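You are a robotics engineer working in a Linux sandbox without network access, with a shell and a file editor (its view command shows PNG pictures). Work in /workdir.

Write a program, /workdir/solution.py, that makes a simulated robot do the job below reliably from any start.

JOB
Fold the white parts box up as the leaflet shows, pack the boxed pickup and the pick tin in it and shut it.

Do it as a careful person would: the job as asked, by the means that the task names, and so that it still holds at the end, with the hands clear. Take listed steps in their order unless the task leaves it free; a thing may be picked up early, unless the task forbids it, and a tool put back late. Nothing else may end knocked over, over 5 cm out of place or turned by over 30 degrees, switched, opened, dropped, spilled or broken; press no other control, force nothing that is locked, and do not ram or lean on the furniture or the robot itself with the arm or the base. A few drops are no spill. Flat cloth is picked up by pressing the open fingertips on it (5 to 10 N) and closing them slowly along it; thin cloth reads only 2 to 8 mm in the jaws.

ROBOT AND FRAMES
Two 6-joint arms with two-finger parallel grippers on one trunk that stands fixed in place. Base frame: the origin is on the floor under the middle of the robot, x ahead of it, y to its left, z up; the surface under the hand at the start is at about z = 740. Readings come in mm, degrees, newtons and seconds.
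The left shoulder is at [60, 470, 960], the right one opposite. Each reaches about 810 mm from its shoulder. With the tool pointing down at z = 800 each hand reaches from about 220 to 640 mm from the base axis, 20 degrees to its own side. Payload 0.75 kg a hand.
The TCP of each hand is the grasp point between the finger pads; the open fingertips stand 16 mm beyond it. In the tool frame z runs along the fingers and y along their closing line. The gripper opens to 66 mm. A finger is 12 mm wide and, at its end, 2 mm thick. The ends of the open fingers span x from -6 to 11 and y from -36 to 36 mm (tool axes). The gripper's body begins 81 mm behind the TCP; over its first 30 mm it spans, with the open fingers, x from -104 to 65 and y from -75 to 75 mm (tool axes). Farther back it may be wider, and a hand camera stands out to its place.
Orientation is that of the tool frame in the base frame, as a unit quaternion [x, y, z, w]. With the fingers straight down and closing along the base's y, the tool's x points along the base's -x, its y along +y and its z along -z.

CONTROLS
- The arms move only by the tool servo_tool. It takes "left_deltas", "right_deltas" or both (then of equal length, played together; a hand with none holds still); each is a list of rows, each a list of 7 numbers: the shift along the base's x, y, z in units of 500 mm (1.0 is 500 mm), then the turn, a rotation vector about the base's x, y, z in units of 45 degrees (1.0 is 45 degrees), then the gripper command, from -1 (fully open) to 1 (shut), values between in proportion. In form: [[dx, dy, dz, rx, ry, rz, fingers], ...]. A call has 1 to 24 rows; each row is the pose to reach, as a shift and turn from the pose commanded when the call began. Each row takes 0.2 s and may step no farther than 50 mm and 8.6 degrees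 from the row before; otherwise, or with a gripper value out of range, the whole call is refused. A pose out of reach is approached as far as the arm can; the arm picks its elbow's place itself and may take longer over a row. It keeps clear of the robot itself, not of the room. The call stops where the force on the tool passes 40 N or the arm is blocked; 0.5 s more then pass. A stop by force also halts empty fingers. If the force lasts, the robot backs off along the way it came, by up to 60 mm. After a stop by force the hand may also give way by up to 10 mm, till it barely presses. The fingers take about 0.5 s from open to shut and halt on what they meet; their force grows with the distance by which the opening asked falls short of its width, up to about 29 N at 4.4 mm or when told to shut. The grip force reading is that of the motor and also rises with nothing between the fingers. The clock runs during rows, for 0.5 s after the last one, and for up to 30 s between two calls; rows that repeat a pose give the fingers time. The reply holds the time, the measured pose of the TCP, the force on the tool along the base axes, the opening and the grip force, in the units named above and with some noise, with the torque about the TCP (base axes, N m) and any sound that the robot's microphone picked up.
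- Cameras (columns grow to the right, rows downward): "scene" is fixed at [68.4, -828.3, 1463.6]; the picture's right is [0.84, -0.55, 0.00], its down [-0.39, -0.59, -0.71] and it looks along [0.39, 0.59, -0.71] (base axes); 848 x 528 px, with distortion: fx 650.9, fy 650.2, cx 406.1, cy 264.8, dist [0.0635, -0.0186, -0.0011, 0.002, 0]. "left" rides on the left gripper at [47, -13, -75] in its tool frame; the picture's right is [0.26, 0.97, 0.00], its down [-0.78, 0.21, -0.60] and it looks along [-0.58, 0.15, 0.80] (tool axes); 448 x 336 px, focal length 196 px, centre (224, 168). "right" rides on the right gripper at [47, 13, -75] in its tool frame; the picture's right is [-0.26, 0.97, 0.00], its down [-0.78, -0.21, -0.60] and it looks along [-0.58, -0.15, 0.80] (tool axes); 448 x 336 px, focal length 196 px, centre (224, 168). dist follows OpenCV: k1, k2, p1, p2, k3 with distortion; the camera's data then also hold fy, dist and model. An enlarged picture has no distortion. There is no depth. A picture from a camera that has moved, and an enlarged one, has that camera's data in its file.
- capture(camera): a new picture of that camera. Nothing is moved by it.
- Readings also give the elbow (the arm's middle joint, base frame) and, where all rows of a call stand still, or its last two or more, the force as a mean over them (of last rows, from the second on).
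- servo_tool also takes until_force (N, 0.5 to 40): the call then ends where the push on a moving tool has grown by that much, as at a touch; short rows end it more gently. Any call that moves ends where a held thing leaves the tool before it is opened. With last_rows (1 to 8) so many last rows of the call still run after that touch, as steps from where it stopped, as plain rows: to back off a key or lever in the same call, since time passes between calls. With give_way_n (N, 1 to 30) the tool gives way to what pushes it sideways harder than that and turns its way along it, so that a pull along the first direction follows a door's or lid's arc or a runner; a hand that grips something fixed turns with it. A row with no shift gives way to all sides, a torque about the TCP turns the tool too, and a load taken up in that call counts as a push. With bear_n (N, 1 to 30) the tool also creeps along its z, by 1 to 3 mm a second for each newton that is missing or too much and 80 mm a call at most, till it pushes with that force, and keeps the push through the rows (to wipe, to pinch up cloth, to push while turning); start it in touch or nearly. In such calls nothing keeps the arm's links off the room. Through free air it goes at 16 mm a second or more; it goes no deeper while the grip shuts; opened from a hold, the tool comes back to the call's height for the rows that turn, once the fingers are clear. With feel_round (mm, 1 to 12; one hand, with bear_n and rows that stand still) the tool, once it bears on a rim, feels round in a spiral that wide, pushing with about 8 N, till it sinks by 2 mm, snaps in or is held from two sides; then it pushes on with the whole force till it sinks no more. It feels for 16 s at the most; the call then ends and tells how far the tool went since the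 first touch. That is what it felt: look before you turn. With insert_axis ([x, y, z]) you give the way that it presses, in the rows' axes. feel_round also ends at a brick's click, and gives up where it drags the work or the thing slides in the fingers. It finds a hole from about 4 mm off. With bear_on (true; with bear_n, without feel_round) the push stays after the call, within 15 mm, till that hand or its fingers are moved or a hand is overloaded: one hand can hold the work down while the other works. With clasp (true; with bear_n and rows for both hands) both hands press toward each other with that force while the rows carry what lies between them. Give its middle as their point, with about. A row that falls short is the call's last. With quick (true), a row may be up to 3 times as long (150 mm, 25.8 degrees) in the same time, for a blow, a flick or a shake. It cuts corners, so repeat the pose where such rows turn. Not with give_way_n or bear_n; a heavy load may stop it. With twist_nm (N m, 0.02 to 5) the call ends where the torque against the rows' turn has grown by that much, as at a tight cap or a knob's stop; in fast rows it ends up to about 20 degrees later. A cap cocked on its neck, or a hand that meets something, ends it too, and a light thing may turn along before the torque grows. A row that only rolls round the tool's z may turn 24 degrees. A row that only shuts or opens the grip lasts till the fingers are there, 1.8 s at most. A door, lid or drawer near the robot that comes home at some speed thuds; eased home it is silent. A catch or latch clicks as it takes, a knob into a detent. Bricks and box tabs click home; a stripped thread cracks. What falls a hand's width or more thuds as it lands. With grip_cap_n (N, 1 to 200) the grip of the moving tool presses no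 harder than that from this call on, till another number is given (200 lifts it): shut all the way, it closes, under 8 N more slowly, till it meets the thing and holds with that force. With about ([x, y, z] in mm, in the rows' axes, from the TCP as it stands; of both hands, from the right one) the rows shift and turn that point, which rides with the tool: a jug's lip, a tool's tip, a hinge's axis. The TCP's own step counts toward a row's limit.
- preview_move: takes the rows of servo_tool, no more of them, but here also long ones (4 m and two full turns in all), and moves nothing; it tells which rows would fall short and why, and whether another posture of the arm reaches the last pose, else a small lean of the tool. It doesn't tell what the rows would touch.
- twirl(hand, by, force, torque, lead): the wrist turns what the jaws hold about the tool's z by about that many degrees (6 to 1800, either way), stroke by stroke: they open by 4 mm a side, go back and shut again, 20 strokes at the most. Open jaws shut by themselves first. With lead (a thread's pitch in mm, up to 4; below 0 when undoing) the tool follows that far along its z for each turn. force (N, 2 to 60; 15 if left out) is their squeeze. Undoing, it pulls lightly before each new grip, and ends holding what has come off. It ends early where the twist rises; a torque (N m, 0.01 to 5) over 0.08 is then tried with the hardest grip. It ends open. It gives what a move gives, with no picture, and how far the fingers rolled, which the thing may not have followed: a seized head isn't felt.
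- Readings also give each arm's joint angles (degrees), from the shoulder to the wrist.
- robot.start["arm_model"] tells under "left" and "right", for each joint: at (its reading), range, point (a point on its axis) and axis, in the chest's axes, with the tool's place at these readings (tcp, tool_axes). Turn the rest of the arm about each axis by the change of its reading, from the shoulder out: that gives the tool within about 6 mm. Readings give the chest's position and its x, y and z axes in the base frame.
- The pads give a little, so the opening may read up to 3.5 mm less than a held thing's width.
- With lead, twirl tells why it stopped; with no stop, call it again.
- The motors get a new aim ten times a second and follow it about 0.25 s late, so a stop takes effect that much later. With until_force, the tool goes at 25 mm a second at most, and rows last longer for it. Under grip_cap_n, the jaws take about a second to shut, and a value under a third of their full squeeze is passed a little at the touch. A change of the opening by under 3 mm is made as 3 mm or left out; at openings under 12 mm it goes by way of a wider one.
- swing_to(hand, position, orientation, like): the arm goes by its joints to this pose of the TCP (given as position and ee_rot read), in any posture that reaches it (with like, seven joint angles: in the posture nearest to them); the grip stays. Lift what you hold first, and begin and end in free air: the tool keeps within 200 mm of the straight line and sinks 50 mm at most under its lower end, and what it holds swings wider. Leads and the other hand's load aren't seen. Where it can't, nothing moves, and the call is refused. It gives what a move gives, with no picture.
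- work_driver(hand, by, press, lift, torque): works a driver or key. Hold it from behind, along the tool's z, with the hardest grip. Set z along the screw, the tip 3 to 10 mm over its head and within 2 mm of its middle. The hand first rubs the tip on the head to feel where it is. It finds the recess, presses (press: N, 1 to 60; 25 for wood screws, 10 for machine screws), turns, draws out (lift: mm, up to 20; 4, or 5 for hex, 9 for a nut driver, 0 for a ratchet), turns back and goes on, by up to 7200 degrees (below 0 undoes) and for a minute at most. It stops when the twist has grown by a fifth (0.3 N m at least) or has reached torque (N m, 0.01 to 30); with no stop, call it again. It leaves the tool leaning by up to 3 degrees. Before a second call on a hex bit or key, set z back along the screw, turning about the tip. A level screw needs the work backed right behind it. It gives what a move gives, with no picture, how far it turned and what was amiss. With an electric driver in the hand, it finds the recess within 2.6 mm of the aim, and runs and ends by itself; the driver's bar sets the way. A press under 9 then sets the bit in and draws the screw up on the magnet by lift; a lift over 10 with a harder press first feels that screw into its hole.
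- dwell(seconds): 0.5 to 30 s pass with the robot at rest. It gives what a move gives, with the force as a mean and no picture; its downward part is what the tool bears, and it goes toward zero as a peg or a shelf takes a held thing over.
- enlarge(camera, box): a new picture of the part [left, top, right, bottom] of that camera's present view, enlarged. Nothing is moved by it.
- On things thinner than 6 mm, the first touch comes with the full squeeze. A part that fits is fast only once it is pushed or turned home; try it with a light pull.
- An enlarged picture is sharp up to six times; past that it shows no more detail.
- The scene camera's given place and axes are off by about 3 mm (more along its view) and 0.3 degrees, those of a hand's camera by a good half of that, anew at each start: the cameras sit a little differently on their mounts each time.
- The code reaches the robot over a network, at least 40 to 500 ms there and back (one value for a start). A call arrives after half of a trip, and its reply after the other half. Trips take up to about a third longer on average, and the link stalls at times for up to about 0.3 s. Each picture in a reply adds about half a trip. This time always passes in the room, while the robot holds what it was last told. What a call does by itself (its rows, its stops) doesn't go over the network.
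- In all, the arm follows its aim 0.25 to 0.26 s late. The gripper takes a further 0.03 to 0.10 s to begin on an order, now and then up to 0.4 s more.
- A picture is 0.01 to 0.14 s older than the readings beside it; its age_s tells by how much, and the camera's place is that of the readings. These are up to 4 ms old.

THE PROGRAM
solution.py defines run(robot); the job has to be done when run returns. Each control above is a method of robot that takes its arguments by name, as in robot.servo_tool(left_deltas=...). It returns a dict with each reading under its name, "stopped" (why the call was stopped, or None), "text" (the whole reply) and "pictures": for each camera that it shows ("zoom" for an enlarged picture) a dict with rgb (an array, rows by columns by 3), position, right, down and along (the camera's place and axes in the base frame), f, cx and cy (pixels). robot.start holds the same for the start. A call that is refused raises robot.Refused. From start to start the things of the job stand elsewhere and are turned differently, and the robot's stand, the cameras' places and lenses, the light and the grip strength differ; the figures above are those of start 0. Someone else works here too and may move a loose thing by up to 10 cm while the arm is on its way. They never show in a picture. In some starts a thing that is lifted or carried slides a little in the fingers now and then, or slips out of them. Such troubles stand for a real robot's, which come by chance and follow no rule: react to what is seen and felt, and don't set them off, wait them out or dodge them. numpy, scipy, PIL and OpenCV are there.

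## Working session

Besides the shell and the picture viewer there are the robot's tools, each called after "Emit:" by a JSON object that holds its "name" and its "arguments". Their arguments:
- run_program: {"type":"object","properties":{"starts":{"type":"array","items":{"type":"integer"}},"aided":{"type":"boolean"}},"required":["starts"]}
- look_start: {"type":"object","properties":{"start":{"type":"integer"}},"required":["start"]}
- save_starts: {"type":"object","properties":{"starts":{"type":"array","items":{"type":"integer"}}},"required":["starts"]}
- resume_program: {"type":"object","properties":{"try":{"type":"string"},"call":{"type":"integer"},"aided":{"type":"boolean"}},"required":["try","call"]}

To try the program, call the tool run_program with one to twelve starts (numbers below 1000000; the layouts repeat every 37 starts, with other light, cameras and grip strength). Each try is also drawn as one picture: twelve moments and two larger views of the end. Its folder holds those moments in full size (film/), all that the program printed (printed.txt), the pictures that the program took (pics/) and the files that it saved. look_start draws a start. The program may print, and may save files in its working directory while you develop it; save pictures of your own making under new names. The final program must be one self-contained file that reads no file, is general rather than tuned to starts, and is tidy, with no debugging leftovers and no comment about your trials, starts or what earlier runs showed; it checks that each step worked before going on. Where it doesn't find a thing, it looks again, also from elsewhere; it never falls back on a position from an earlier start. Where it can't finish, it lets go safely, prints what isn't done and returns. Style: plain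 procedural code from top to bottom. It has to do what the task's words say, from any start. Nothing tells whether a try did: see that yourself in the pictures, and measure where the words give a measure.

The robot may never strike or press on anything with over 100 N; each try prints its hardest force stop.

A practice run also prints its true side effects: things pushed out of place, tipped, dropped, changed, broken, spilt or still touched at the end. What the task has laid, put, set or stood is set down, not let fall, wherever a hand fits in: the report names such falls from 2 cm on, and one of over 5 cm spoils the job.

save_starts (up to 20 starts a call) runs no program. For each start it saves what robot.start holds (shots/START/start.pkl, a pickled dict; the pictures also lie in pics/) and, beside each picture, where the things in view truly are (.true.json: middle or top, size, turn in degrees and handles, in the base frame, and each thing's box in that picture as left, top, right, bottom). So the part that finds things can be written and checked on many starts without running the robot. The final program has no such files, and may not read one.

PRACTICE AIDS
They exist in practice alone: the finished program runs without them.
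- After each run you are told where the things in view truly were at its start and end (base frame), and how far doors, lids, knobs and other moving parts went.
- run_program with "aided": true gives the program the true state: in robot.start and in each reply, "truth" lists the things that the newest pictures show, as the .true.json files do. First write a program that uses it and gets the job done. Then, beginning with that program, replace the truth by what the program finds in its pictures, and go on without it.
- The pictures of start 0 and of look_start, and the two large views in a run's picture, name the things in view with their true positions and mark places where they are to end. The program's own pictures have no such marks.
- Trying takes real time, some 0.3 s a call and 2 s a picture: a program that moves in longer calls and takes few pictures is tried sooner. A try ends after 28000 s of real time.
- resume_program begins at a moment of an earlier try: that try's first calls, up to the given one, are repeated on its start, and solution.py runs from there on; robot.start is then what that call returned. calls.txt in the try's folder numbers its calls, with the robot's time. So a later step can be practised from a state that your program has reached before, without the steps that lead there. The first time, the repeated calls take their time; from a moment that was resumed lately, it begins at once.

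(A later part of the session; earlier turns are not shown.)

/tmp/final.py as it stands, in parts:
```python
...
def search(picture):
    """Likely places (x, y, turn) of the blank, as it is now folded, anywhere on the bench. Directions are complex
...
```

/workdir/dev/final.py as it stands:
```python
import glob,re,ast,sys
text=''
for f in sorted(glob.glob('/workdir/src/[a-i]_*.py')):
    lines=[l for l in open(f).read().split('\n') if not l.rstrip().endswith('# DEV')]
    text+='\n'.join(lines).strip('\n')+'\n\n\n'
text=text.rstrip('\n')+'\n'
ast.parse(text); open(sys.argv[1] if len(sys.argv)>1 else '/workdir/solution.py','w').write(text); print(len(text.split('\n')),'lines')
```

```bash
cd /workdir && python3 dev/final.py solution.py && cp solution.py bak/final_1450.py && cp -r src bak/src_1450 && cat > /tmp/lint.py <<'E'
import ast,re,builtins
src=open('/workdir/solution.py').read(); t=ast.parse(src)
names=[n.id for n in ast.walk(t) if isinstance(n,ast.Name) and isinstance(n.ctx,ast.Load)]
defs=set(n.name for n in ast.walk(t) if isinstance(n,(ast.FunctionDef,ast.ClassDef)))|set(n.id for n in ast.walk(t) if isinstance(n,ast.Name) and isinstance(n.ctx,ast.Store))|set(a.arg for n in ast.walk(t) if isinstance(n,ast.arguments) for a in n.args+n.kwonlyargs+[x for x in (n.vararg,n.kwarg) if x])
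print('undefined',set(names)-defs-set(dir(builtins)))
top=[n.name for n in t.body if isinstance(n,ast.FunctionDef)]+[x.id for n in t.body if isinstance(n,ast.Assign) for g in n.targets for x in ast.walk(g) if isinstance(x,ast.Name)]
print('unused',[n for n in top if n not in names]); print(max(map(len,src.split('\n'))))
for f in ast.walk(t):
    if isinstance(f,ast.FunctionDef):
        st=set(n.id for n in ast.walk(f) if isinstance(n,ast.Name) and isinstance(n.ctx,ast.Store))|set(a.arg for a in f.args.args)
        ld=set(n.id for n in ast.walk(f) if isinstance(n,ast.Name) and isinstance(n.ctx,ast.Load))
        if st-ld-{'_'}: print(f.name,st-ld-{'_'})
print([l for l in src.split('\n') if re.search(r'DEV|truth|open\(|pickle|log\(|rep\(',l) and 'np.log' not in l])
E
python3 /tmp/lint.py; python3 -c "import solution"; ls runs | sed 's/.*start//' | sort -n | uniq | tail -5; cat src/b_see.py | sed -n 1,301p
```

```text
2107 lines
undefined {'np', 'cv2', 'contextlib', 'Rotation', 'least_squares', 'itertools', 'partial', 'trouble'}
unused ['run']
130
[]
158
161
164
165
167
# ---------------------------------------------------------------- seeing the blank
# One Kalman filter holds the blank's place, its creases, each arm's joint and camera errors and
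# the scene camera's error. Pictures correct it through the blank's cut edges.

PLACE = np.arange(3)
FOLD = {name: 3 + i for i, name in enumerate(CREASES)}
ERRORS = {'left': np.arange(17, 29), 'right': np.arange(29, 41), 'scene': np.arange(41, 47)}
JITTER = np.arange(47, 53)
ARM_SPREAD = [1.2, .5, .5, 3, 3, 3] + [2] * 3 + [.2] * 3
MEAN = np.zeros(53)
COVARIANCE = np.diag(np.square([30, 30, 5] + [.05] * 14 + ARM_SPREAD * 2 + [4] * 3 + [.3] * 3 + [1] * 6))


def expect(index, value, spread):
    """Forget what was known about some of the filter's values."""
    index = np.atleast_1d(index)
    if value is not None:
        MEAN[index] = value
    COVARIANCE[index, :] = COVARIANCE[:, index] = 0
    COVARIANCE[index, index] = np.square(spread)


def angle(crease):
    return MEAN[FOLD[crease]]


def doubt(crease):
    return np.sqrt(COVARIANCE[FOLD[crease], FOLD[crease]])


def frames_with(**folds):
    """The panels' frames with some creases at other angles than now."""
    return panel_frames([folds.get(crease, angle(crease)) for crease in CREASES])


def box_pose(x=MEAN):
    return np.array([x[0], x[1], BENCH]), turn(0, 0, x[2])


def in_box(points):
    origin, axes = box_pose()
    return (np.asarray(points, float) - origin) @ axes


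def camera_axes(picture):
    return np.array(picture['position'], float), np.array([picture[k] for k in ('right', 'down', 'along')], float).T


def camera_pose(picture, x=MEAN):
    """True place and axes of a picture's camera, in the base frame."""
    camera = picture['camera']
    error = x[ERRORS[camera]]
    if camera == 'scene':
        eye, R = camera_axes(picture)
        return eye + error[:3], turn(error[3:]) @ R
    p, R = forward(camera, picture['joints'] + error[:6])[:2]
    place, axes = NOW['mount'][camera]
    return p + R @ (place + error[6:9]), R @ turn(error[9:]) @ axes


def pixels(picture, seen):
    """Pixels of points given in the camera's axes."""
    depth = np.maximum(seen[..., 2], 1e-3)
    x, y = seen[..., 0] / depth, seen[..., 1] / depth
    if picture.get('dist') is not None:
        k1, k2, p1, p2, k3 = picture['dist']
        r2 = np.minimum(x * x + y * y, 2)
        gain = 1 + r2 * (k1 + r2 * (k2 + r2 * k3))
        x, y = x * gain + 2 * p1 * x * y + p2 * (r2 + 2 * x * x), y * gain + p1 * (r2 + 2 * y * y) + 2 * p2 * x * y
    return np.stack([picture['cx'] - .5 + picture['f'] * x,
                     picture['cy'] - .5 + picture.get('fy', picture['f']) * y], -1)


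def project(picture, points):
    eye, R = camera_pose(picture)
    return pixels(picture, (points - eye) @ R)


def sample(image, xy):
    xy = np.asarray(xy, np.float32)
    rows = xy.reshape(-1, xy.shape[-2], 2)
    return cv2.remap(image, rows[..., 0], rows[..., 1], cv2.INTER_LINEAR).reshape(xy.shape[:-1] + image.shape[2:])


def behind_robot(picture):
    """Mask of the pixels that the arms cover, by their joint angles."""
    mask, (eye, R) = np.zeros(picture['grey'].shape, np.uint8), camera_pose(picture)
    ball = np.array([unit(way) for way in itertools.product((-1, 0, 1), repeat=3) if any(way)])
    for hand in HANDS:
        middles, radii = arm_balls(hand, picture['camera'] == hand)
        for seen in (middles[:, None] + radii[:, None, None] * ball - eye) @ R:
            if (seen[:, 2] > .2 * np.linalg.norm(seen, axis=1)).all():
                cv2.fillConvexPoly(mask, cv2.convexHull(np.int32(pixels(picture, seen))), 1)
    return mask


def prepare(picture, camera):
    """Add the joint readings, a grey image and masks of what the dark robot leaves free."""
    picture = dict(picture, camera=camera)
    if camera != 'scene':
        (eye, R), (place, axes) = camera_axes(picture), NOW['mount'][camera]
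        picture['joints'] = inverse(camera, eye - R @ axes.T @ place, R @ axes.T)
    rgb = np.asarray(picture['rgb'], np.float32)
    white = np.percentile(rgb.min(2), 95)
    picture['grey'] = cv2.GaussianBlur(rgb.min(2), (0, 0), .7) / white
    dark = cv2.morphologyEx(np.uint8(rgb.max(2) < .3 * white), cv2.MORPH_OPEN, np.ones((9, 9), np.uint8))
    dark |= behind_robot(picture) & (cv2.blur(rgb.max(2), (5, 5)) < .5 * white)
    for name, size in (('free', 9), ('open', 1)):
        picture[name] = np.pad(1 - np.float32(cv2.dilate(dark, np.ones((size, size), np.uint8)))[2:-2, 2:-2], 2)
    return picture


def photo(camera, middle=None, half=0):
    """A picture; of the scene camera, enlarged round a point if one is given."""
    if middle is None:
        reply = NOW['robot'].capture(camera=camera)
        note(reply)  # DEV
        return prepare(reply['pictures'][camera], camera)
    corners = project(NOW['overview'], middle + half * np.array([(a, b, 0) for a in (-1, 1) for b in (-1, 1)]))
    centre, size = corners.mean(0), np.array(NOW['overview']['grey'].shape[::-1])
    extent = size * min(1, (np.ptp(corners, axis=0) / size).max())
    corner = np.clip(centre - extent / 2, 0, size - extent)
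    reply = NOW['robot'].enlarge(camera='scene', box=[int(v) for v in np.r_[corner, corner + extent]])
    note(reply)  # DEV
    return prepare(reply['pictures']['zoom'], 'scene')


def view_of(picture, x):
    """The camera's place and axes in the box frame, and the panels' frames, by the values x."""
    (eye, R), (origin, axes) = camera_pose(picture, x), box_pose(x)
    return (eye - origin) @ axes + x[JITTER[:3]], turn(x[JITTER[3:]]) @ axes.T @ R, panel_frames(x[3:17])


def edge_points(eye, frames):
    """The edge points on the faces that look at the eye, with tangent, outward and face normal."""
    place, along, out, face = np.zeros((4,) + EDGE_PLACE.shape)
    for name, (R, shift) in frames.items():
        own = EDGES_OF[name]
        place[own], face[own] = EDGE_PLACE[own] @ R.T + shift, R[:, 2]
        along[own], out[own] = EDGE_ALONG[own] @ R.T, EDGE_OUT[own] @ R.T
    face *= np.sign(((eye - place) * face).sum(1))[:, None]
    return place + HALF_CARD * face, along, out, face


def outlined(eye, frames):
    """The numbers of the edge points that stand out from an eye: cut edges and far-folded creases that nothing hides."""
    place, _, _, face = edge_points(eye, frames)
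    beyond, inner = np.zeros((2,) + place.shape)
    for name, (R, _) in frames.items():
        beyond[EDGES_TO[name]] = inner[EDGES_OF[name]] = R[:, 2]
    corner = ((face * inner).sum(1) < 0) & ((beyond * inner).sum(1) < .4) & (((eye - place) * beyond).sum(1) > 0)
    shown = np.nonzero(EDGE_CUT | corner)[0]
    for name, (R, shift) in frames.items():
        a, e = (place[shown] - shift) @ R, (eye - shift) @ R
        part = a[:, 2] / (a[:, 2] - e[2] + 1e-9)
        normal, distance = OUTLINES[name]
        outside = ((a[:, :2] + part[:, None] * (e - a)[:, :2]) @ normal.T - distance).max(1)
        shown = shown[(part <= 0) | (part >= 1) | (outside > 2.5) | (EDGE_PANEL[shown] == name) | (EDGE_BEYOND[shown] == name)]
    return shown


def edges_in_view(picture, x, panels):
    """Of some panels' edge points that should show: the numbers, pixels and outward image normals,
    how wide the cut looks beside each, and whether its face looks up into the light."""
    eye, R, frames = view_of(picture, x)
    shown = outlined(eye, frames)
    shown = shown[np.isin(EDGE_PANEL[shown], panels)]
    place, along, out, face = [column[shown] for column in edge_points(eye, frames)]
    seen = (place - eye) @ R
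    at, distance = pixels(picture, seen), np.linalg.norm(seen, axis=1)
    normal = (pixels(picture, seen + along @ R) - at)[:, ::-1] * [1, -1]
    cut_shows = ((eye - place) * out).sum(1) > .2 * distance
    normal *= np.sign((normal * (pixels(picture, seen + (out - cut_shows[:, None] * face) @ R) - at)).sum(1))[:, None]
    normal /= np.linalg.norm(normal, axis=1)[:, None] + 1e-9
    width = ((pixels(picture, seen - 2 * HALF_CARD * face @ R) - at) * normal).sum(1).clip(0, 12) * EDGE_CUT[shown]
    facing = cut_shows & EDGE_CUT[shown] | (((eye - place) * face).sum(1) > np.where(EDGE_CUT[shown], .06, .2) * distance)
    free = sample(picture['free'], np.clip(np.vstack([at, (0, 0)]), -9, 9999)[None])[0, :-1] > .99
    return [column[(seen[:, 2] > 15) & facing & free] for column in (shown, at, normal, width, face[:, 2] > .8)]


def contrast(picture, edges, offsets):
    """How much an edge shows at some offsets along each point's normal. The grey falls from a face
    to its cut; beyond the cut of a shaded face it may rise again."""
    _, at, normal, width, lit = edges
    along = normal[:, None, ::-1] * [1, -1]

    def fall(line):
        inside, outside = [sum(sample(picture['grey'], line + s * normal[:, None] + k * along) for k in (-1, 0, 1)) / 3
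                           for s in (-1, 1)]
        return (inside - outside) * (sample(picture['free'], line) > .99), inside

    line = at[:, None] + np.asarray(offsets)[:, None] * normal[:, None]
    (drop, inside), (beyond, _) = fall(line), fall(line + width[:, None, None] * normal[:, None])
    return np.where(lit[:, None], drop * (inside > .45), drop.clip(0) - beyond.clip(None, 0))


def match(picture, edges, reach):
    """Offset of the nearest clear edge along each normal, and whether there is one."""
    offsets = np.arange(-reach - .5, reach + .6, .5)
    shows = contrast(picture, edges, offsets)
    before, middle, after = shows[:, :-2], shows[:, 1:-1], shows[:, 2:]
    peak = (middle >= before) & (middle > after) & (middle > .045) & (before > 0) & (after > 0)
    score = peak * np.minimum(middle, .15) * np.exp(-.7 * (offsets[1:-1] / reach) ** 2)
    best = np.arange(len(shows)), score.argmax(1)
    shift = .25 * (before - after)[best] / np.minimum((before - 2 * middle + after)[best], -1e-6)
    return offsets[1:-1][best[1]] + shift, score[best] > 0


def fit_edges(picture, start, panels, reach):
    """Iterated Kalman update from the values start; gives values, covariance and what matched."""
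    used = np.r_[PLACE, 3:17, ERRORS[picture['camera']], JITTER]
    prior = np.linalg.inv(COVARIANCE)
    x = start.copy()
    for reach in [r for r in (18, 12, 8, 5, 3, 2) if r <= reach]:
        edges = edges_in_view(picture, x, panels)
        shown, at, normal = edges[:3]
        if len(shown) < 10:
            return start, COVARIANCE.copy(), shown, np.zeros(len(shown), bool)
        offset, found = match(picture, edges, reach)
        J = np.zeros((len(shown), len(x)))
        for i in used:
            eye, R, frames = view_of(picture, x + .05 * np.eye(len(x))[i])
            J[:, i] = ((pixels(picture, (edge_points(eye, frames)[0][shown] - eye) @ R) - at) * normal).sum(1) / .05
        step, scale = np.zeros(len(x)), max(reach / 4, .5)
        for _ in range(8):
            weight = found / (1 + ((offset - J @ step) / scale) ** 2) ** 2 / (4 * scale ** 2)
            covariance = np.linalg.inv(prior + J.T @ (J * weight[:, None]))
            step = covariance @ (J.T @ (weight * offset) - prior @ (x - MEAN))
        x += step
        good = found & (np.abs(offset - J @ step) < 1.2)
    return x, covariance, shown, good


def support(picture, x, panels, width):
    """By how much the edge points of some panels that lie near an edge outweigh those that do not."""
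    edges, offsets = edges_in_view(picture, x, panels), np.arange(-width, width + 1.)
    near = (contrast(picture, edges, offsets) if len(edges[0]) else np.zeros((0, len(offsets)))).clip(0, .15)
    return ((near * (1 - .3 * (offsets / width) ** 2)).max(1) - .05).sum()


def scan(pictures, panels, choices, width):
    """The filter's values with all combinations of some choices (index: values), the best supported first."""
    tries = [MEAN.copy() for _ in itertools.product(*choices.values())]
    for x, values in zip(tries, itertools.product(*choices.values())):
        x[list(choices)] = values
    return sorted(tries, key=lambda x: .01 * np.abs(x - MEAN).sum() - sum(support(p, x, panels, width) for p in pictures))


def update(picture, panels, moved):
    """Correct the filter by some panels in a picture; False, with nothing changed, if they do not fit it."""
    camera, starts = picture['camera'], [MEAN]
    expect(JITTER, 0, [.3] * 3 + [.02] * 3 if camera == 'scene' else [.4] * 3 + [.12] * 3)
    wrist = ERRORS[camera][3:6]
    if camera != 'scene' and COVARIANCE[wrist[0], wrist[0]] > 2:
        starts = scan([picture], panels, dict(zip(wrist, [range(-8, 9, 2)] * 2 + [(-5, 0, 5)])), 5)[:4]
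    elif moved > 3:
        steps = np.arange(-round(moved / 2.5), round(moved / 2.5) + 1) * 5.
        starts += scan([picture], panels, {0: MEAN[0] + steps, 1: MEAN[1] + steps}, 4)[:2]
    x, covariance, shown, good = max((fit_edges(picture, start, panels, 12 if moved else 5) for start in starts),
                                     key=lambda fit: fit[3].sum())
    show_fit(picture, x, shown, good, moved)  # DEV
    fits = good.sum() >= max(30, .45 * len(shown))
    if fits:
        MEAN[:], COVARIANCE[:] = x, covariance
    return fits


def carried_by(crease):
    """A crease's panel and all panels that hang on it."""
    return [crease] + [name for child in CREASES if PANELS[child][0] == crease for name in carried_by(child)]


def sure_panels(unsure):
    return [name for name in PANELS if not any(name in carried_by(crease) for crease in unsure)]


def look(pictures, moved=1., unsure=None):
    """Correct the filter by some pictures; False if the blank fits none of them.
    The blank may have moved by some mm, and unsure gives the least and most that some creases may be at."""
    unsure = unsure or {}
    keep_look(pictures, moved, unsure)  # DEV
    drift = np.r_[moved, moved, moved / 3, [.4] * 14, ([.03] * 6 + [0] * 6) * 2, [0] * 12]
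    COVARIANCE[:] += np.diag(np.square(drift))
    fits = False
    for picture in pictures:
        fits |= update(picture, sure_panels(unsure), min(moved, 3) if fits else moved)
    if fits and unsure:
        for crease in sorted(unsure, key=CREASES.index):
            below = [other for other in carried_by(crease)[1:] if other in unsure]
            own = [name for name in carried_by(crease) if 'side' not in crease or name not in below]
            if below and 'side' not in crease:
                pair = {FOLD[name]: np.arange(unsure[name][0], unsure[name][1] + 1, 4.) for name in (crease, below[0])}
                MEAN[:] = scan(pictures, own, pair, 4)[0]
            x = scan(pictures, own, {FOLD[crease]: np.arange(unsure[crease][0], unsure[crease][1] + 1, 2.)}, 3)[0]
            expect(FOLD[crease], x[FOLD[crease]], 5)
        for picture in pictures:
            update(picture, list(PANELS), 0)
    done_look(fits, unsure)  # DEV
    return fits
```

Emit:
{"name": "run_program", "arguments": {"starts": [200,203,206,209,212,215,218,221,224,227,230,233]}}

```text
start 200: the program ran to its end; ended at 1522 s after 683 calls; force stops 3, the hardest at 40 N; side effects: none; picture: runs/081_start200/film.png
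truly, at the start (base frame, mm): white parts box middle [343.0, -58.0, 741.0], turned 164.0 degrees; boxed pickup middle [329.0, 306.0, 750.0], turned 89.0 degrees; white parts box inside top [343.0, -60.0, 743.0], turned 164.0 degrees; pick tin middle [270.0, 151.0, 749.0], turned 55.0 degrees; white parts box right side middle [235.0, -27.0, 741.0], turned to -0.0 degrees (shut 90.0, open 0.0); white parts box right back ear middle [206.0, -130.0, 741.0], turned to 0.0 degrees (shut 90.0, open 0.0); white parts box back wall middle [314.0, -161.0, 741.0], turned to -0.0 degrees (shut 90.0, open 0.0); white parts box right front ear middle [265.0, 76.0, 741.0], turned to -0.0 degrees (shut 90.0, open 0.0); white parts box front wall middle [372.0, 45.0, 741.0], turned to -0.0 degrees (shut 90.0, open 0.0); white parts box inner wall middle [388.0, 100.0, 741.0], turned to -0.0 degrees (shut 90.0, open 0.0); white parts box wall top middle [380.0, 73.0, 741.0], turned to -0.0 degrees (shut 90.0, open 0.0); white parts box left side middle [451.0, -89.0, 741.0], turned to 0.0 degrees (shut 90.0, open 0.0); white parts box left back ear middle [421.0, -191.0, 741.0], turned to 0.0 degrees (shut 90.0, open 0.0); white parts box right lid wing middle [187.0, -234.0, 741.0], turned to 0.0 degrees (shut 90.0, open 0.0); white parts box lid middle [286.0, -259.0, 741.0], turned to 0.0 degrees (shut 90.0, open 0.0); white parts box left front ear middle [480.0, 15.0, 741.0], turned to -0.0 degrees (shut 90.0, open 0.0)
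truly, at the end (base frame, mm): white parts box middle [387.0, -57.0, 741.0], turned 178.0 degrees; boxed pickup middle [329.0, 306.0, 750.0], turned 89.0 degrees; white parts box inside top [387.0, -58.0, 743.0], turned 178.0 degrees; pick tin middle [315.0, 224.0, 749.0], turned -173.0 degrees; green power lead middle [340.0, 471.0, 743.0]; bush nut middle [291.0, -505.0, 753.0], turned -90.0 degrees; bush nut middle [291.0, -547.0, 753.0], turned -90.0 degrees; bush nut middle [291.0, -589.0, 753.0], turned -90.0 degrees; green power plug middle [433.0, 438.0, 745.0], turned -90.0 degrees; green power plug middle [433.0, 502.0, 745.0], turned -90.0 degrees; white parts box lid flap middle [376.0, -363.0, 742.0], turned to 0.1 degrees (shut 90.0, open 0.0); red jack plug middle [423.0, 577.0, 747.0], turned -90.0 degrees; peg board middle [274.0, -610.0, 749.0], turned -90.0 degrees; white parts box right lid wing middle [278.0, -265.0, 742.0], turned to 0.2 degrees (shut 90.0, open 0.0); white parts box lid middle [379.0, -266.0, 742.0], turned to -0.0 degrees (shut 90.0, open 0.0); white parts box left lid wing middle [481.0, -273.0, 742.0], turned to 0.2 degrees (shut 90.0, open 0.0)
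truly, parts that move: white parts box right side turns from 90 (shut) to 0 (open) degrees: -0 at the start, -0 to 154.6 on the way, 89.5 at the end; white parts box right back ear turns from 90 (shut) to 0 (open) degrees: 0 at the start, -48.8 to 172 on the way, 93.9 at the end; white parts box back wall turns from 90 (shut) to 0 (open) degrees: -0 at the start, -0.2 to 0.3 on the way, 0 at the end; white parts box right front ear turns from 90 (shut) to 0 (open) degrees: -0 at the start, -48.5 to 172 on the way, 92.2 at the end; white parts box front wall turns from 90 (shut) to 0 (open) degrees: -0 at the start, -0.2 to 88.1 on the way, 50.4 at the end; white parts box inner wall turns from 90 (shut) to 0 (open) degrees: -0 at the start, -0.1 to 54.1 on the way, 30.2 at the end; white parts box wall top turns from 90 (shut) to 0 (open) degrees: -0 at the start, -0 to 76.3 on the way, 43.7 at the end; white parts box left side turns from 90 (shut) to 0 (open) degrees: 0 at the start, 0 to 153.8 on the way, 90.1 at the end
Trying to close the front wall: the left hand cannot reach its work.
Trying to close the front wall: the left hand cannot reach its work.
Trying to close the front wall: the left hand cannot reach its work.
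Trying to close the front wall: the left hand cannot reach its work.
Not done: close the front wall, raise the near wing, raise the far wing, raise the flap, pack the box, shut the lid

start 203: the program ran to its end; ended at 1690 s after 708 calls; force stops 2, the hardest at 40 N; side effects: none; picture: runs/081_start203/film.png
truly, at the start (base frame, mm): white parts box middle [368.0, -14.0, 741.0], turned -155.0 degrees; boxed pickup middle [524.0, 282.0, 750.0], turned 83.0 degrees; white parts box inside top [369.0, -15.0, 743.0], turned -155.0 degrees; pick tin middle [403.0, 273.0, 749.0], turned 145.0 degrees; white parts box right side middle [266.0, -61.0, 741.0], turned to 0.0 degrees (shut 90.0, open 0.0); white parts box back wall middle [413.0, -111.0, 741.0], turned to -0.0 degrees (shut 90.0, open 0.0); white parts box front wall middle [323.0, 84.0, 741.0], turned to -0.0 degrees (shut 90.0, open 0.0); white parts box right back ear middle [312.0, -158.0, 741.0], turned to 0.0 degrees (shut 90.0, open 0.0); white parts box left side middle [470.0, 34.0, 741.0], turned to 0.0 degrees (shut 90.0, open 0.0); white parts box right front ear middle [221.0, 37.0, 741.0], turned to -0.0 degrees (shut 90.0, open 0.0); white parts box wall top middle [311.0, 110.0, 741.0], turned to -0.0 degrees (shut 90.0, open 0.0); white parts box left back ear middle [515.0, -63.0, 741.0], turned to 0.0 degrees (shut 90.0, open 0.0); white parts box inner wall middle [299.0, 136.0, 741.0], turned to -0.0 degrees (shut 90.0, open 0.0); white parts box left front ear middle [424.0, 131.0, 741.0], turned to -0.0 degrees (shut 90.0, open 0.0); white parts box lid middle [456.0, -203.0, 741.0], turned to 0.0 degrees (shut 90.0, open 0.0); white parts box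 right lid wing middle [365.0, -249.0, 741.0], turned to 0.0 degrees (shut 90.0, open 0.0)
truly, at the end (base frame, mm): white parts box middle [394.0, -47.0, 741.0], turned 178.0 degrees; white parts box inside top [394.0, -49.0, 743.0], turned 178.0 degrees; green power lead middle [340.0, 421.0, 743.0]; bush nut middle [291.0, -555.0, 753.0], turned -90.0 degrees; red jack plug middle [423.0, 527.0, 747.0], turned -90.0 degrees; bush nut middle [291.0, -597.0, 753.0], turned -90.0 degrees; green power plug middle [433.0, 452.0, 745.0], turned -90.0 degrees; green power plug middle [433.0, 388.0, 745.0], turned -90.0 degrees; bush nut middle [291.0, -639.0, 753.0], turned -90.0 degrees; peg board middle [274.0, -660.0, 749.0], turned -90.0 degrees; white parts box right back ear middle [333.0, -123.0, 767.0], turned to 89.5 degrees (shut 90.0, open 0.0); white parts box back wall middle [391.0, -130.0, 767.0], turned to 87.7 degrees (shut 90.0, open 0.0); machine head middle [277.0, -833.0, 759.0], turned 90.0 degrees
truly, parts that move: white parts box right side turns from 90 (shut) to 0 (open) degrees: 0 at the start, 0 to 155.5 on the way, 89.8 at the end; white parts box back wall turns from 90 (shut) to 0 (open) degrees: -0 at the start, -0.2 to 90.7 on the way, 87.7 at the end; white parts box front wall turns from 90 (shut) to 0 (open) degrees: -0 at the start, -0.2 to 90.5 on the way, 89.5 at the end; white parts box right back ear turns from 90 (shut) to 0 (open) degrees: 0 at the start, -53 to 172 on the way, 89.5 at the end; white parts box left side turns from 90 (shut) to 0 (open) degrees: 0 at the start, 0 to 154.7 on the way, 90.8 at the end; white parts box right front ear turns from 90 (shut) to 0 (open) degrees: -0 at the start, -52.7 to 172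 on the way, 89.6 at the end; white parts box wall top turns from 90 (shut) to 0 (open) degrees: -0 at the start, -0.2 to 98 on the way, 94.3 at the end; white parts box left back ear turns from 90 (shut) to 0 (open) degrees: 0 at the start, -49.1 to 172 on the way, 89.9 at the end
The box is folded, packed and shut.

start 206: the program ran to its end; ended at 1931 s after 920 calls; force stops 1, the hardest at 40 N; side effects: none; picture: runs/081_start206/film.png
truly, at the start (base frame, mm): white parts box middle [474.0, -54.0, 741.0], turned -172.0 degrees; boxed pickup middle [476.0, 183.0, 750.0], turned 33.0 degrees; white parts box inside top [474.0, -56.0, 743.0], turned -172.0 degrees; pick tin middle [309.0, 110.0, 749.0], turned 102.0 degrees; white parts box right side middle [363.0, -70.0, 741.0], turned to 0.0 degrees (shut 90.0, open 0.0); white parts box right back ear middle [379.0, -176.0, 741.0], turned to 0.0 degrees (shut 90.0, open 0.0); white parts box right front ear middle [348.0, 36.0, 741.0], turned to -0.0 degrees (shut 90.0, open 0.0); white parts box back wall middle [490.0, -160.0, 741.0], turned to -0.0 degrees (shut 90.0, open 0.0); white parts box front wall middle [458.0, 52.0, 741.0], turned to -0.0 degrees (shut 90.0, open 0.0); white parts box right lid wing middle [404.0, -279.0, 741.0], turned to 0.0 degrees (shut 90.0, open 0.0); white parts box wall top middle [454.0, 81.0, 741.0], turned to -0.0 degrees (shut 90.0, open 0.0); white parts box inner wall middle [450.0, 109.0, 741.0], turned to -0.0 degrees (shut 90.0, open 0.0); white parts box lid middle [504.0, -261.0, 741.0], turned to 0.0 degrees (shut 90.0, open 0.0); green power lead middle [390.0, 321.0, 743.0]; white parts box left side middle [585.0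, -38.0, 741.0], turned to 0.0 degrees (shut 90.0, open 0.0); green power plug middle [483.0, 288.0, 745.0], turned -90.0 degrees
truly, at the end (base frame, mm): white parts box middle [394.0, -40.0, 741.0], turned 178.0 degrees; white parts box inside top [394.0, -41.0, 743.0], turned 178.0 degrees; red jack plug middle [473.0, 427.0, 747.0], turned -90.0 degrees; green power lead middle [390.0, 321.0, 743.0]; bush nut middle [341.0, -655.0, 753.0], turned -90.0 degrees; green power plug middle [483.0, 352.0, 745.0], turned -90.0 degrees; bush nut middle [341.0, -697.0, 753.0], turned -90.0 degrees; green power plug middle [483.0, 288.0, 745.0], turned -90.0 degrees; bush nut middle [341.0, -739.0, 753.0], turned -90.0 degrees; peg board middle [324.0, -760.0, 749.0], turned -90.0 degrees; white parts box back wall middle [391.0, -122.0, 767.0], turned to 87.7 degrees (shut 90.0, open 0.0)
truly, parts that move: white parts box right side turns from 90 (shut) to 0 (open) degrees: 0 at the start, 0 to 157.1 on the way, 90.5 at the end; white parts box right back ear turns from 90 (shut) to 0 (open) degrees: 0 at the start, -57.2 to 172 on the way, 89.5 at the end; white parts box right front ear turns from 90 (shut) to 0 (open) degrees: -0 at the start, -56.9 to 172 on the way, 89.6 at the end; white parts box back wall turns from 90 (shut) to 0 (open) degrees: -0 at the start, -0.4 to 90.6 on the way, 87.7 at the end; white parts box front wall turns from 90 (shut) to 0 (open) degrees: -0 at the start, -0.2 to 90.5 on the way, 89.5 at the end; white parts box right lid wing turns from 90 (shut) to 0 (open) degrees: 0 at the start, 0 to 172 on the way, 92 at the end; white parts box wall top turns from 90 (shut) to 0 (open) degrees: -0 at the start, -0 to 98.4 on the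 way, 94.2 at the end; white parts box inner wall turns from 90 (shut) to 0 (open) degrees: -0 at the start, -0.2 to 107.5 on the way, 85 at the end
carrying the pickup: the left hand was stopped on its way
Trying to close the front wall: the left hand cannot reach its work.
Trying to close the front wall: the right hand meets something on its way.
Trying to close the front wall: the right hand meets something on its way.
The box is folded, packed and shut.

start 209: the program ran to its end; ended at 1981 s after 839 calls; force stops 0; side effects: none; picture: runs/081_start209/film.png
truly, at the start (base frame, mm): white parts box middle [324.0, -196.0, 741.0], turned 178.0 degrees; boxed pickup middle [340.0, 98.0, 750.0], turned -65.0 degrees; white parts box inside top [324.0, -198.0, 743.0], turned 178.0 degrees; pick tin middle [422.0, 219.0, 749.0], turned 151.0 degrees; white parts box left side middle [436.0, -199.0, 741.0], turned to 0.0 degrees (shut 90.0, open 0.0); white parts box back wall middle [321.0, -303.0, 741.0], turned to -0.0 degrees (shut 90.0, open 0.0); white parts box left back ear middle [433.0, -306.0, 741.0], turned to 0.0 degrees (shut 90.0, open 0.0); white parts box front wall middle [327.0, -89.0, 741.0], turned to -0.0 degrees (shut 90.0, open 0.0); white parts box left front ear middle [439.0, -92.0, 741.0], turned to -0.0 degrees (shut 90.0, open 0.0); white parts box right side middle [212.0, -193.0, 741.0], turned to -0.0 degrees (shut 90.0, open 0.0); white parts box wall top middle [328.0, -60.0, 741.0], turned to -0.0 degrees (shut 90.0, open 0.0); white parts box inner wall middle [329.0, -32.0, 741.0], turned to -0.0 degrees (shut 90.0, open 0.0); green power plug middle [383.0, 288.0, 745.0], turned -90.0 degrees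; white parts box right back ear middle [209.0, -300.0, 741.0], turned to 0.0 degrees (shut 90.0, open 0.0); white parts box right front ear middle [215.0, -85.0, 741.0], turned to -0.0 degrees (shut 90.0, open 0.0); leaflet middle [638.0, -267.0, 873.0], turned -91.0 degrees
truly, at the end (base frame, mm): white parts box middle [396.0, -44.0, 741.0], turned 179.0 degrees; white parts box inside top [396.0, -46.0, 743.0], turned 179.0 degrees; red jack plug middle [373.0, 427.0, 747.0], turned -90.0 degrees; bush nut middle [241.0, -655.0, 753.0], turned -90.0 degrees; bush nut middle [241.0, -697.0, 753.0], turned -90.0 degrees; green power plug middle [383.0, 352.0, 745.0], turned -90.0 degrees; green power lead middle [290.0, 321.0, 743.0]; bush nut middle [241.0, -739.0, 753.0], turned -90.0 degrees; green power plug middle [383.0, 288.0, 745.0], turned -90.0 degrees; peg board middle [224.0, -760.0, 749.0], turned -90.0 degrees; wiring chart middle [686.0, 600.0, 873.0], turned -90.0 degrees; machine head middle [226.0, -933.0, 759.0], turned 90.0 degrees
truly, parts that move: white parts box left side turns from 90 (shut) to 0 (open) degrees: 0 at the start, 0 to 153.1 on the way, 89.9 at the end; white parts box back wall turns from 90 (shut) to 0 (open) degrees: -0 at the start, -0.5 to 90.7 on the way, 87.7 at the end; white parts box left back ear turns from 90 (shut) to 0 (open) degrees: 0 at the start, -43.6 to 172 on the way, 89.5 at the end; white parts box front wall turns from 90 (shut) to 0 (open) degrees: -0 at the start, -0.2 to 90.7 on the way, 89.5 at the end; white parts box left front ear turns from 90 (shut) to 0 (open) degrees: -0 at the start, -43.3 to 172 on the way, 89.6 at the end; white parts box right side turns from 90 (shut) to 0 (open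) degrees: -0 at the start, -0 to 156.9 on the way, 90.3 at the end; white parts box wall top turns from 90 (shut) to 0 (open) degrees: -0 at the start, -0.2 to 97.1 on the way, 94.2 at the end; white parts box inner wall turns from 90 (shut) to 0 (open) degrees: -0 at the start, -0.1 to 107.4 on the way, 85 at the end
The box is folded, packed and shut.

start 212: the program ran to its end; ended at 1718 s after 846 calls; force stops 0; side effects: none; picture: runs/081_start212/film.png
truly, at the start (base frame, mm): white parts box middle [382.0, -217.0, 741.0], turned -172.0 degrees; boxed pickup middle [504.0, 72.0, 750.0], turned -149.0 degrees; white parts box inside top [382.0, -219.0, 743.0], turned -172.0 degrees; pick tin middle [379.0, 107.0, 749.0], turned -143.0 degrees; white parts box inner wall middle [360.0, -54.0, 741.0], turned to -0.0 degrees (shut 90.0, open 0.0); white parts box right side middle [271.0, -232.0, 741.0], turned to -0.0 degrees (shut 90.0, open 0.0); white parts box wall top middle [364.0, -82.0, 741.0], turned to -0.0 degrees (shut 90.0, open 0.0); white parts box back wall middle [396.0, -323.0, 741.0], turned to -0.0 degrees (shut 90.0, open 0.0); white parts box right back ear middle [285.0, -338.0, 741.0], turned to 0.0 degrees (shut 90.0, open 0.0); green power plug middle [433.0, 288.0, 745.0], turned -90.0 degrees; white parts box front wall middle [368.0, -111.0, 741.0], turned to -0.0 degrees (shut 90.0, open 0.0); white parts box right front ear middle [257.0, -126.0, 741.0], turned to -0.0 degrees (shut 90.0, open 0.0); green power lead middle [340.0, 321.0, 743.0]; white parts box left side middle [493.0, -202.0, 741.0], turned to 0.0 degrees (shut 90.0, open 0.0); white parts box left front ear middle [479.0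, -96.0, 741.0], turned to -0.0 degrees (shut 90.0, open 0.0); white parts box left back ear middle [507.0, -308.0, 741.0], turned to 0.0 degrees (shut 90.0, open 0.0)
truly, at the end (base frame, mm): white parts box middle [402.0, -40.0, 741.0], turned 179.0 degrees; white parts box inside top [402.0, -42.0, 743.0], turned 179.0 degrees; red jack plug middle [423.0, 427.0, 747.0], turned -90.0 degrees; green power lead middle [340.0, 321.0, 743.0]; green power plug middle [433.0, 352.0, 745.0], turned -90.0 degrees; bush nut middle [291.0, -655.0, 753.0], turned -90.0 degrees; bush nut middle [291.0, -697.0, 753.0], turned -90.0 degrees; green power plug middle [433.0, 288.0, 745.0], turned -90.0 degrees; bush nut middle [291.0, -739.0, 753.0], turned -90.0 degrees; peg board middle [274.0, -760.0, 749.0], turned -90.0 degrees; white parts box right back ear middle [344.0, -118.0, 767.0], turned to 89.5 degrees (shut 90.0, open 0.0); white parts box back wall middle [401.0, -123.0, 767.0], turned to 87.7 degrees (shut 90.0, open 0.0)
truly, parts that move: white parts box inner wall turns from 90 (shut) to 0 (open) degrees: -0 at the start, -0.3 to 109.3 on the way, 88.1 at the end; white parts box right side turns from 90 (shut) to 0 (open) degrees: -0 at the start, -0 to 159.4 on the way, 91 at the end; white parts box wall top turns from 90 (shut) to 0 (open) degrees: -0 at the start, -0.7 to 98.2 on the way, 91.1 at the end; white parts box back wall turns from 90 (shut) to 0 (open) degrees: -0 at the start, -0.3 to 90.6 on the way, 87.7 at the end; white parts box right back ear turns from 90 (shut) to 0 (open) degrees: 0 at the start, -63.7 to 172 on the way, 89.5 at the end; white parts box front wall turns from 90 (shut) to 0 (open) degrees: -0 at the start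, -0.1 to 90.6 on the way, 89.4 at the end; white parts box right front ear turns from 90 (shut) to 0 (open) degrees: -0 at the start, -63.4 to 172 on the way, 89.6 at the end; white parts box left side turns from 90 (shut) to 0 (open) degrees: 0 at the start, 0 to 154.5 on the way, 90 at the end
The box is folded, packed and shut.

start 215: the program ran to its end; ended at 2199 s after 996 calls; force stops 0; side effects: none; picture: runs/081_start215/film.png
truly, at the start (base frame, mm): white parts box middle [370.0, -53.0, 741.0], turned -20.0 degrees; boxed pickup middle [490.0, 355.0, 750.0], turned 97.0 degrees; white parts box inside top [370.0, -52.0, 743.0], turned -20.0 degrees; pick tin middle [357.0, 333.0, 749.0], turned 160.0 degrees; white parts box left side middle [265.0, -14.0, 741.0], turned to 0.0 degrees (shut 90.0, open 0.0); white parts box left back ear middle [302.0, 86.0, 741.0], turned to 0.0 degrees (shut 90.0, open 0.0); green power plug middle [433.0, 438.0, 745.0], turned -90.0 degrees; white parts box back wall middle [407.0, 47.0, 741.0], turned to -0.0 degrees (shut 90.0, open 0.0); white parts box left front ear middle [227.0, -115.0, 741.0], turned to -0.0 degrees (shut 90.0, open 0.0); white parts box front wall middle [332.0, -154.0, 741.0], turned to -0.0 degrees (shut 90.0, open 0.0); green power plug middle [433.0, 502.0, 745.0], turned -90.0 degrees; green power lead middle [340.0, 471.0, 743.0]; white parts box wall top middle [322.0, -181.0, 741.0], turned to -0.0 degrees (shut 90.0, open 0.0); white parts box lid flap middle [477.0, 234.0, 741.0], turned to 0.0 degrees (shut 90.0, open 0.0); white parts box left lid wing middle [349.0, 181.0, 741.0], turned to 0.0 degrees (shut 90.0, open 0.0); white parts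 box right side middle [475.0, -93.0, 741.0], turned to -0.0 degrees (shut 90.0, open 0.0)
truly, at the end (base frame, mm): white parts box middle [398.0, -39.0, 741.0], turned 178.0 degrees; boxed pickup middle [361.0, -47.0, 753.0], turned -92.0 degrees; white parts box inside top [398.0, -41.0, 743.0], turned 178.0 degrees; bush nut middle [291.0, -505.0, 753.0], turned -90.0 degrees; green power lead middle [340.0, 471.0, 743.0]; bush nut middle [291.0, -547.0, 753.0], turned -90.0 degrees; bush nut middle [291.0, -589.0, 753.0], turned -90.0 degrees; green power plug middle [433.0, 502.0, 745.0], turned -90.0 degrees; green power plug middle [433.0, 438.0, 745.0], turned -90.0 degrees; peg board middle [274.0, -610.0, 749.0], turned -90.0 degrees; red jack plug middle [423.0, 577.0, 747.0], turned -90.0 degrees; machine head middle [276.0, -783.0, 759.0], turned 90.0 degrees; white parts box back wall middle [396.0, -122.0, 767.0], turned to 87.7 degrees (shut 90.0, open 0.0)
truly, parts that move: white parts box left side turns from 90 (shut) to 0 (open) degrees: 0 at the start, 0 to 155.5 on the way, 91.1 at the end; white parts box left back ear turns from 90 (shut) to 0 (open) degrees: 0 at the start, -52.3 to 172 on the way, 89.5 at the end; white parts box back wall turns from 90 (shut) to 0 (open) degrees: -0 at the start, -0.2 to 90.6 on the way, 87.7 at the end; white parts box left front ear turns from 90 (shut) to 0 (open) degrees: -0 at the start, -52 to 172 on the way, 89.6 at the end; white parts box front wall turns from 90 (shut) to 0 (open) degrees: -0 at the start, -0.3 to 90.6 on the way, 89.5 at the end; white parts box wall top turns from 90 (shut) to 0 (open) degrees: -0 at the start, -0 to 97.5 on the way, 94.1 at the end; white parts box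 lid flap turns from 90 (shut) to 0 (open) degrees: 0 at the start, 0 to 113 on the way, 84.9 at the end; white parts box left lid wing turns from 90 (shut) to 0 (open) degrees: 0 at the start, 0 to 166.7 on the way, 90.6 at the end
Trying to raise the far side: the right hand meets something on its way.
The box is folded, packed and shut.

start 218: the program ran to its end; ended at 2456 s after 1174 calls; force stops 1, the hardest at 40 N; side effects: none; picture: runs/081_start218/film.png
truly, at the start (base frame, mm): white parts box middle [424.0, -137.0, 741.0], turned -163.0 degrees; boxed pickup middle [403.0, 308.0, 750.0], turned -69.0 degrees; white parts box inside top [425.0, -139.0, 743.0], turned -163.0 degrees; pick tin middle [570.0, 200.0, 749.0], turned 50.0 degrees; white parts box right side middle [317.0, -170.0, 741.0], turned to -0.0 degrees (shut 90.0, open 0.0); white parts box right front ear middle [286.0, -67.0, 741.0], turned to -0.0 degrees (shut 90.0, open 0.0); white parts box front wall middle [393.0, -35.0, 741.0], turned to -0.0 degrees (shut 90.0, open 0.0); white parts box right back ear middle [349.0, -272.0, 741.0], turned to 0.0 degrees (shut 90.0, open 0.0); white parts box wall top middle [385.0, -7.0, 741.0], turned to -0.0 degrees (shut 90.0, open 0.0); white parts box back wall middle [456.0, -240.0, 741.0], turned to -0.0 degrees (shut 90.0, open 0.0); white parts box inner wall middle [376.0, 20.0, 741.0], turned to -0.0 degrees (shut 90.0, open 0.0); white parts box left side middle [532.0, -104.0, 741.0], turned to 0.0 degrees (shut 90.0, open 0.0); white parts box left front ear middle [500.0, -2.0, 741.0], turned to -0.0 degrees (shut 90.0, open 0.0); white parts box right lid wing middle [390.0, -370.0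, 741.0], turned to 0.0 degrees (shut 90.0, open 0.0); white parts box left back ear middle [563.0, -207.0, 741.0], turned to 0.0 degrees (shut 90.0, open 0.0); white parts box lid middle [486.0, -337.0, 741.0], turned to 0.0 degrees (shut 90.0, open 0.0)
truly, at the end (base frame, mm): white parts box middle [392.0, -46.0, 741.0], turned 178.0 degrees; white parts box inside top [392.0, -48.0, 743.0], turned 178.0 degrees; bush nut middle [291.0, -505.0, 753.0], turned -90.0 degrees; bush nut middle [291.0, -547.0, 753.0], turned -90.0 degrees; green power lead middle [340.0, 471.0, 743.0]; bush nut middle [291.0, -589.0, 753.0], turned -90.0 degrees; peg board middle [274.0, -610.0, 749.0], turned -90.0 degrees; green power plug middle [433.0, 438.0, 745.0], turned -90.0 degrees; green power plug middle [433.0, 502.0, 745.0], turned -90.0 degrees; red jack plug middle [423.0, 577.0, 747.0], turned -90.0 degrees; machine head middle [276.0, -783.0, 759.0], turned 90.0 degrees; white parts box right back ear middle [331.0, -123.0, 767.0], turned to 89.6 degrees (shut 90.0, open 0.0); white parts box back wall middle [389.0, -129.0, 767.0], turned to 87.7 degrees (shut 90.0, open 0.0); machine head middle [276.0, -838.0, 759.0], turned 90.0 degrees
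truly, parts that move: white parts box right side turns from 90 (shut) to 0 (open) degrees: -0 at the start, -0 to 159.8 on the way, 89.7 at the end; white parts box right front ear turns from 90 (shut) to 0 (open) degrees: -0 at the start, -66.3 to 172 on the way, 89.6 at the end; white parts box front wall turns from 90 (shut) to 0 (open) degrees: -0 at the start, -0.2 to 90.5 on the way, 89.4 at the end; white parts box right back ear turns from 90 (shut) to 0 (open) degrees: 0 at the start, -66.6 to 172 on the way, 89.6 at the end; white parts box wall top turns from 90 (shut) to 0 (open) degrees: -0 at the start, -0.1 to 97.2 on the way, 87.1 at the end; white parts box back wall turns from 90 (shut) to 0 (open) degrees: -0 at the start, -0.2 to 90.5 on the way, 87.7 at the end; white parts box inner wall turns from 90 (shut) to 0 (open) degrees: -0 at the start, -0.2 to 108.3 on the way, 92.1 at the end; white parts box left side turns from 90 (shut) to 0 (open) degrees: 0 at the start, 0 to 158.3 on the way, 91 at the end
Trying to raise the far wing: the far wing does not stay up.
The box is folded, packed and shut.

start 221: the program ran to its end; ended at 2074 s after 862 calls; force stops 0; side effects: none; picture: runs/081_start221/film.png
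truly, at the start (base frame, mm): white parts box middle [369.0, -106.0, 741.0], turned -175.0 degrees; boxed pickup middle [416.0, 144.0, 750.0], turned -84.0 degrees; white parts box inside top [369.0, -108.0, 743.0], turned -175.0 degrees; pick tin middle [534.0, 199.0, 749.0], turned 115.0 degrees; white parts box back wall middle [378.0, -213.0, 741.0], turned to -0.0 degrees (shut 90.0, open 0.0); white parts box left back ear middle [489.0, -203.0, 741.0], turned to 0.0 degrees (shut 90.0, open 0.0); white parts box right back ear middle [266.0, -221.0, 741.0], turned to 0.0 degrees (shut 90.0, open 0.0); white parts box lid middle [386.0, -315.0, 741.0], turned to 0.0 degrees (shut 90.0, open 0.0); white parts box left side middle [481.0, -97.0, 741.0], turned to 0.0 degrees (shut 90.0, open 0.0); white parts box right side middle [257.0, -115.0, 741.0], turned to -0.0 degrees (shut 90.0, open 0.0); white parts box inner wall middle [356.0, 58.0, 741.0], turned to -0.0 degrees (shut 90.0, open 0.0); white parts box left lid wing middle [488.0, -310.0, 741.0], turned to 0.0 degrees (shut 90.0, open 0.0); green power lead middle [390.0, 321.0, 743.0]; white parts box right lid wing middle [285.0, -326.0, 741.0], turned to 0.0 degrees (shut 90.0, open 0.0); green power plug middle [483.0, 288.0, 745.0], turned -90.0 degrees; white parts box wall top middle [358.0, 30.0, 741.0], turned to -0.0 degrees (shut 90.0, open 0.0)
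truly, at the end (base frame, mm): white parts box middle [397.0, -41.0, 741.0], turned 177.0 degrees; boxed pickup middle [362.0, -43.0, 753.0], turned 86.0 degrees; white parts box inside top [397.0, -42.0, 743.0], turned 177.0 degrees; red jack plug middle [473.0, 427.0, 747.0], turned -90.0 degrees; green power lead middle [390.0, 321.0, 743.0]; bush nut middle [341.0, -655.0, 753.0], turned -90.0 degrees; green power plug middle [483.0, 352.0, 745.0], turned -90.0 degrees; bush nut middle [341.0, -697.0, 753.0], turned -90.0 degrees; green power plug middle [483.0, 288.0, 745.0], turned -90.0 degrees; bush nut middle [341.0, -739.0, 753.0], turned -90.0 degrees; peg board middle [324.0, -760.0, 749.0], turned -90.0 degrees; white parts box back wall middle [393.0, -123.0, 767.0], turned to 87.7 degrees (shut 90.0, open 0.0)
truly, parts that move: white parts box back wall turns from 90 (shut) to 0 (open) degrees: -0 at the start, -0.4 to 90.7 on the way, 87.7 at the end; white parts box left back ear turns from 90 (shut) to 0 (open) degrees: 0 at the start, -43 to 172 on the way, 89.9 at the end; white parts box right back ear turns from 90 (shut) to 0 (open) degrees: 0 at the start, -59.2 to 172 on the way, 89.8 at the end; white parts box lid turns from 90 (shut) to 0 (open) degrees: 0 at the start, -0.6 to 94.5 on the way, 94.5 at the end; white parts box left side turns from 90 (shut) to 0 (open) degrees: 0 at the start, 0 to 152.9 on the way, 89.7 at the end; white parts box right side turns from 90 (shut) to 0 (open) degrees: -0 at the start, -0 to 157.7 on the way, 90.9 at the end; white parts box inner wall turns from 90 (shut) to 0 (open) degrees: -0 at the start, -0.1 to 109.5 on the way, 88.4 at the end; white parts box left lid wing turns from 90 (shut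) to 0 (open) degrees: 0 at the start, 0 to 169.7 on the way, 95 at the end
The box is folded, packed and shut.

start 224: the program ran to its end; ended at 1746 s after 849 calls; force stops 5, the hardest at 40 N; side effects: none; picture: runs/081_start224/film.png
truly, at the start (base frame, mm): white parts box middle [472.0, -159.0, 741.0], turned 171.0 degrees; boxed pickup middle [593.0, 163.0, 750.0], turned 171.0 degrees; white parts box inside top [472.0, -160.0, 743.0], turned 171.0 degrees; pick tin middle [315.0, 100.0, 749.0], turned -12.0 degrees; white parts box right side middle [361.0, -141.0, 741.0], turned to -0.0 degrees (shut 90.0, open 0.0); white parts box right front ear middle [379.0, -35.0, 741.0], turned to -0.0 degrees (shut 90.0, open 0.0); white parts box right back ear middle [344.0, -246.0, 741.0], turned to 0.0 degrees (shut 90.0, open 0.0); white parts box front wall middle [489.0, -53.0, 741.0], turned to -0.0 degrees (shut 90.0, open 0.0); white parts box inner wall middle [498.0, 4.0, 741.0], turned to -0.0 degrees (shut 90.0, open 0.0); white parts box wall top middle [494.0, -24.0, 741.0], turned to -0.0 degrees (shut 90.0, open 0.0); white parts box back wall middle [455.0, -265.0, 741.0], turned to -0.0 degrees (shut 90.0, open 0.0); white parts box right lid wing middle [338.0, -352.0, 741.0], turned to 0.0 degrees (shut 90.0, open 0.0); green power lead middle [340.0, 371.0, 743.0]
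truly, at the end (base frame, mm): white parts box middle [389.0, -48.0, 741.0], turned 180.0 degrees; white parts box inside top [389.0, -50.0, 743.0], turned 180.0 degrees; bush nut middle [291.0, -605.0, 753.0], turned -90.0 degrees; bush nut middle [291.0, -647.0, 753.0], turned -90.0 degrees; red jack plug middle [423.0, 477.0, 747.0], turned -90.0 degrees; green power lead middle [340.0, 371.0, 743.0]; bush nut middle [291.0, -689.0, 753.0], turned -90.0 degrees; green power plug middle [433.0, 402.0, 745.0], turned -90.0 degrees; peg board middle [274.0, -710.0, 749.0], turned -90.0 degrees; green power plug middle [433.0, 338.0, 745.0], turned -90.0 degrees; machine head middle [276.0, -883.0, 759.0], turned 90.0 degrees; machine head middle [276.0, -938.0, 759.0], turned 90.0 degrees
truly, parts that move: white parts box right side turns from 90 (shut) to 0 (open) degrees: -0 at the start, -0 to 160 on the way, 90.1 at the end; white parts box right front ear turns from 90 (shut) to 0 (open) degrees: -0 at the start, -67.5 to 172 on the way, 89.6 at the end; white parts box right back ear turns from 90 (shut) to 0 (open) degrees: 0 at the start, -67.8 to 172 on the way, 89.5 at the end; white parts box front wall turns from 90 (shut) to 0 (open) degrees: -0 at the start, -0.2 to 90.4 on the way, 89.5 at the end; white parts box inner wall turns from 90 (shut) to 0 (open) degrees: -0 at the start, -0.1 to 107.8 on the way, 85.1 at the end; white parts box wall top turns from 90 (shut) to 0 (open) degrees: -0 at the start, -0.3 to 96.9 on the way, 94.1 at the end; white parts box back wall turns from 90 (shut) to 0 (open) degrees: -0 at the start, -0.2 to 90.6 on the way, 87.7 at the end; white parts box right lid wing turns from 90 (shut) to 0 (open) degrees: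 0 at the start, 0 to 172 on the way, 90.8 at the end
The box is folded, packed and shut.

start 227: the program ran to its end; ended at 2039 s after 894 calls; force stops 2, the hardest at 40 N; side effects: none; picture: runs/081_start227/film.png
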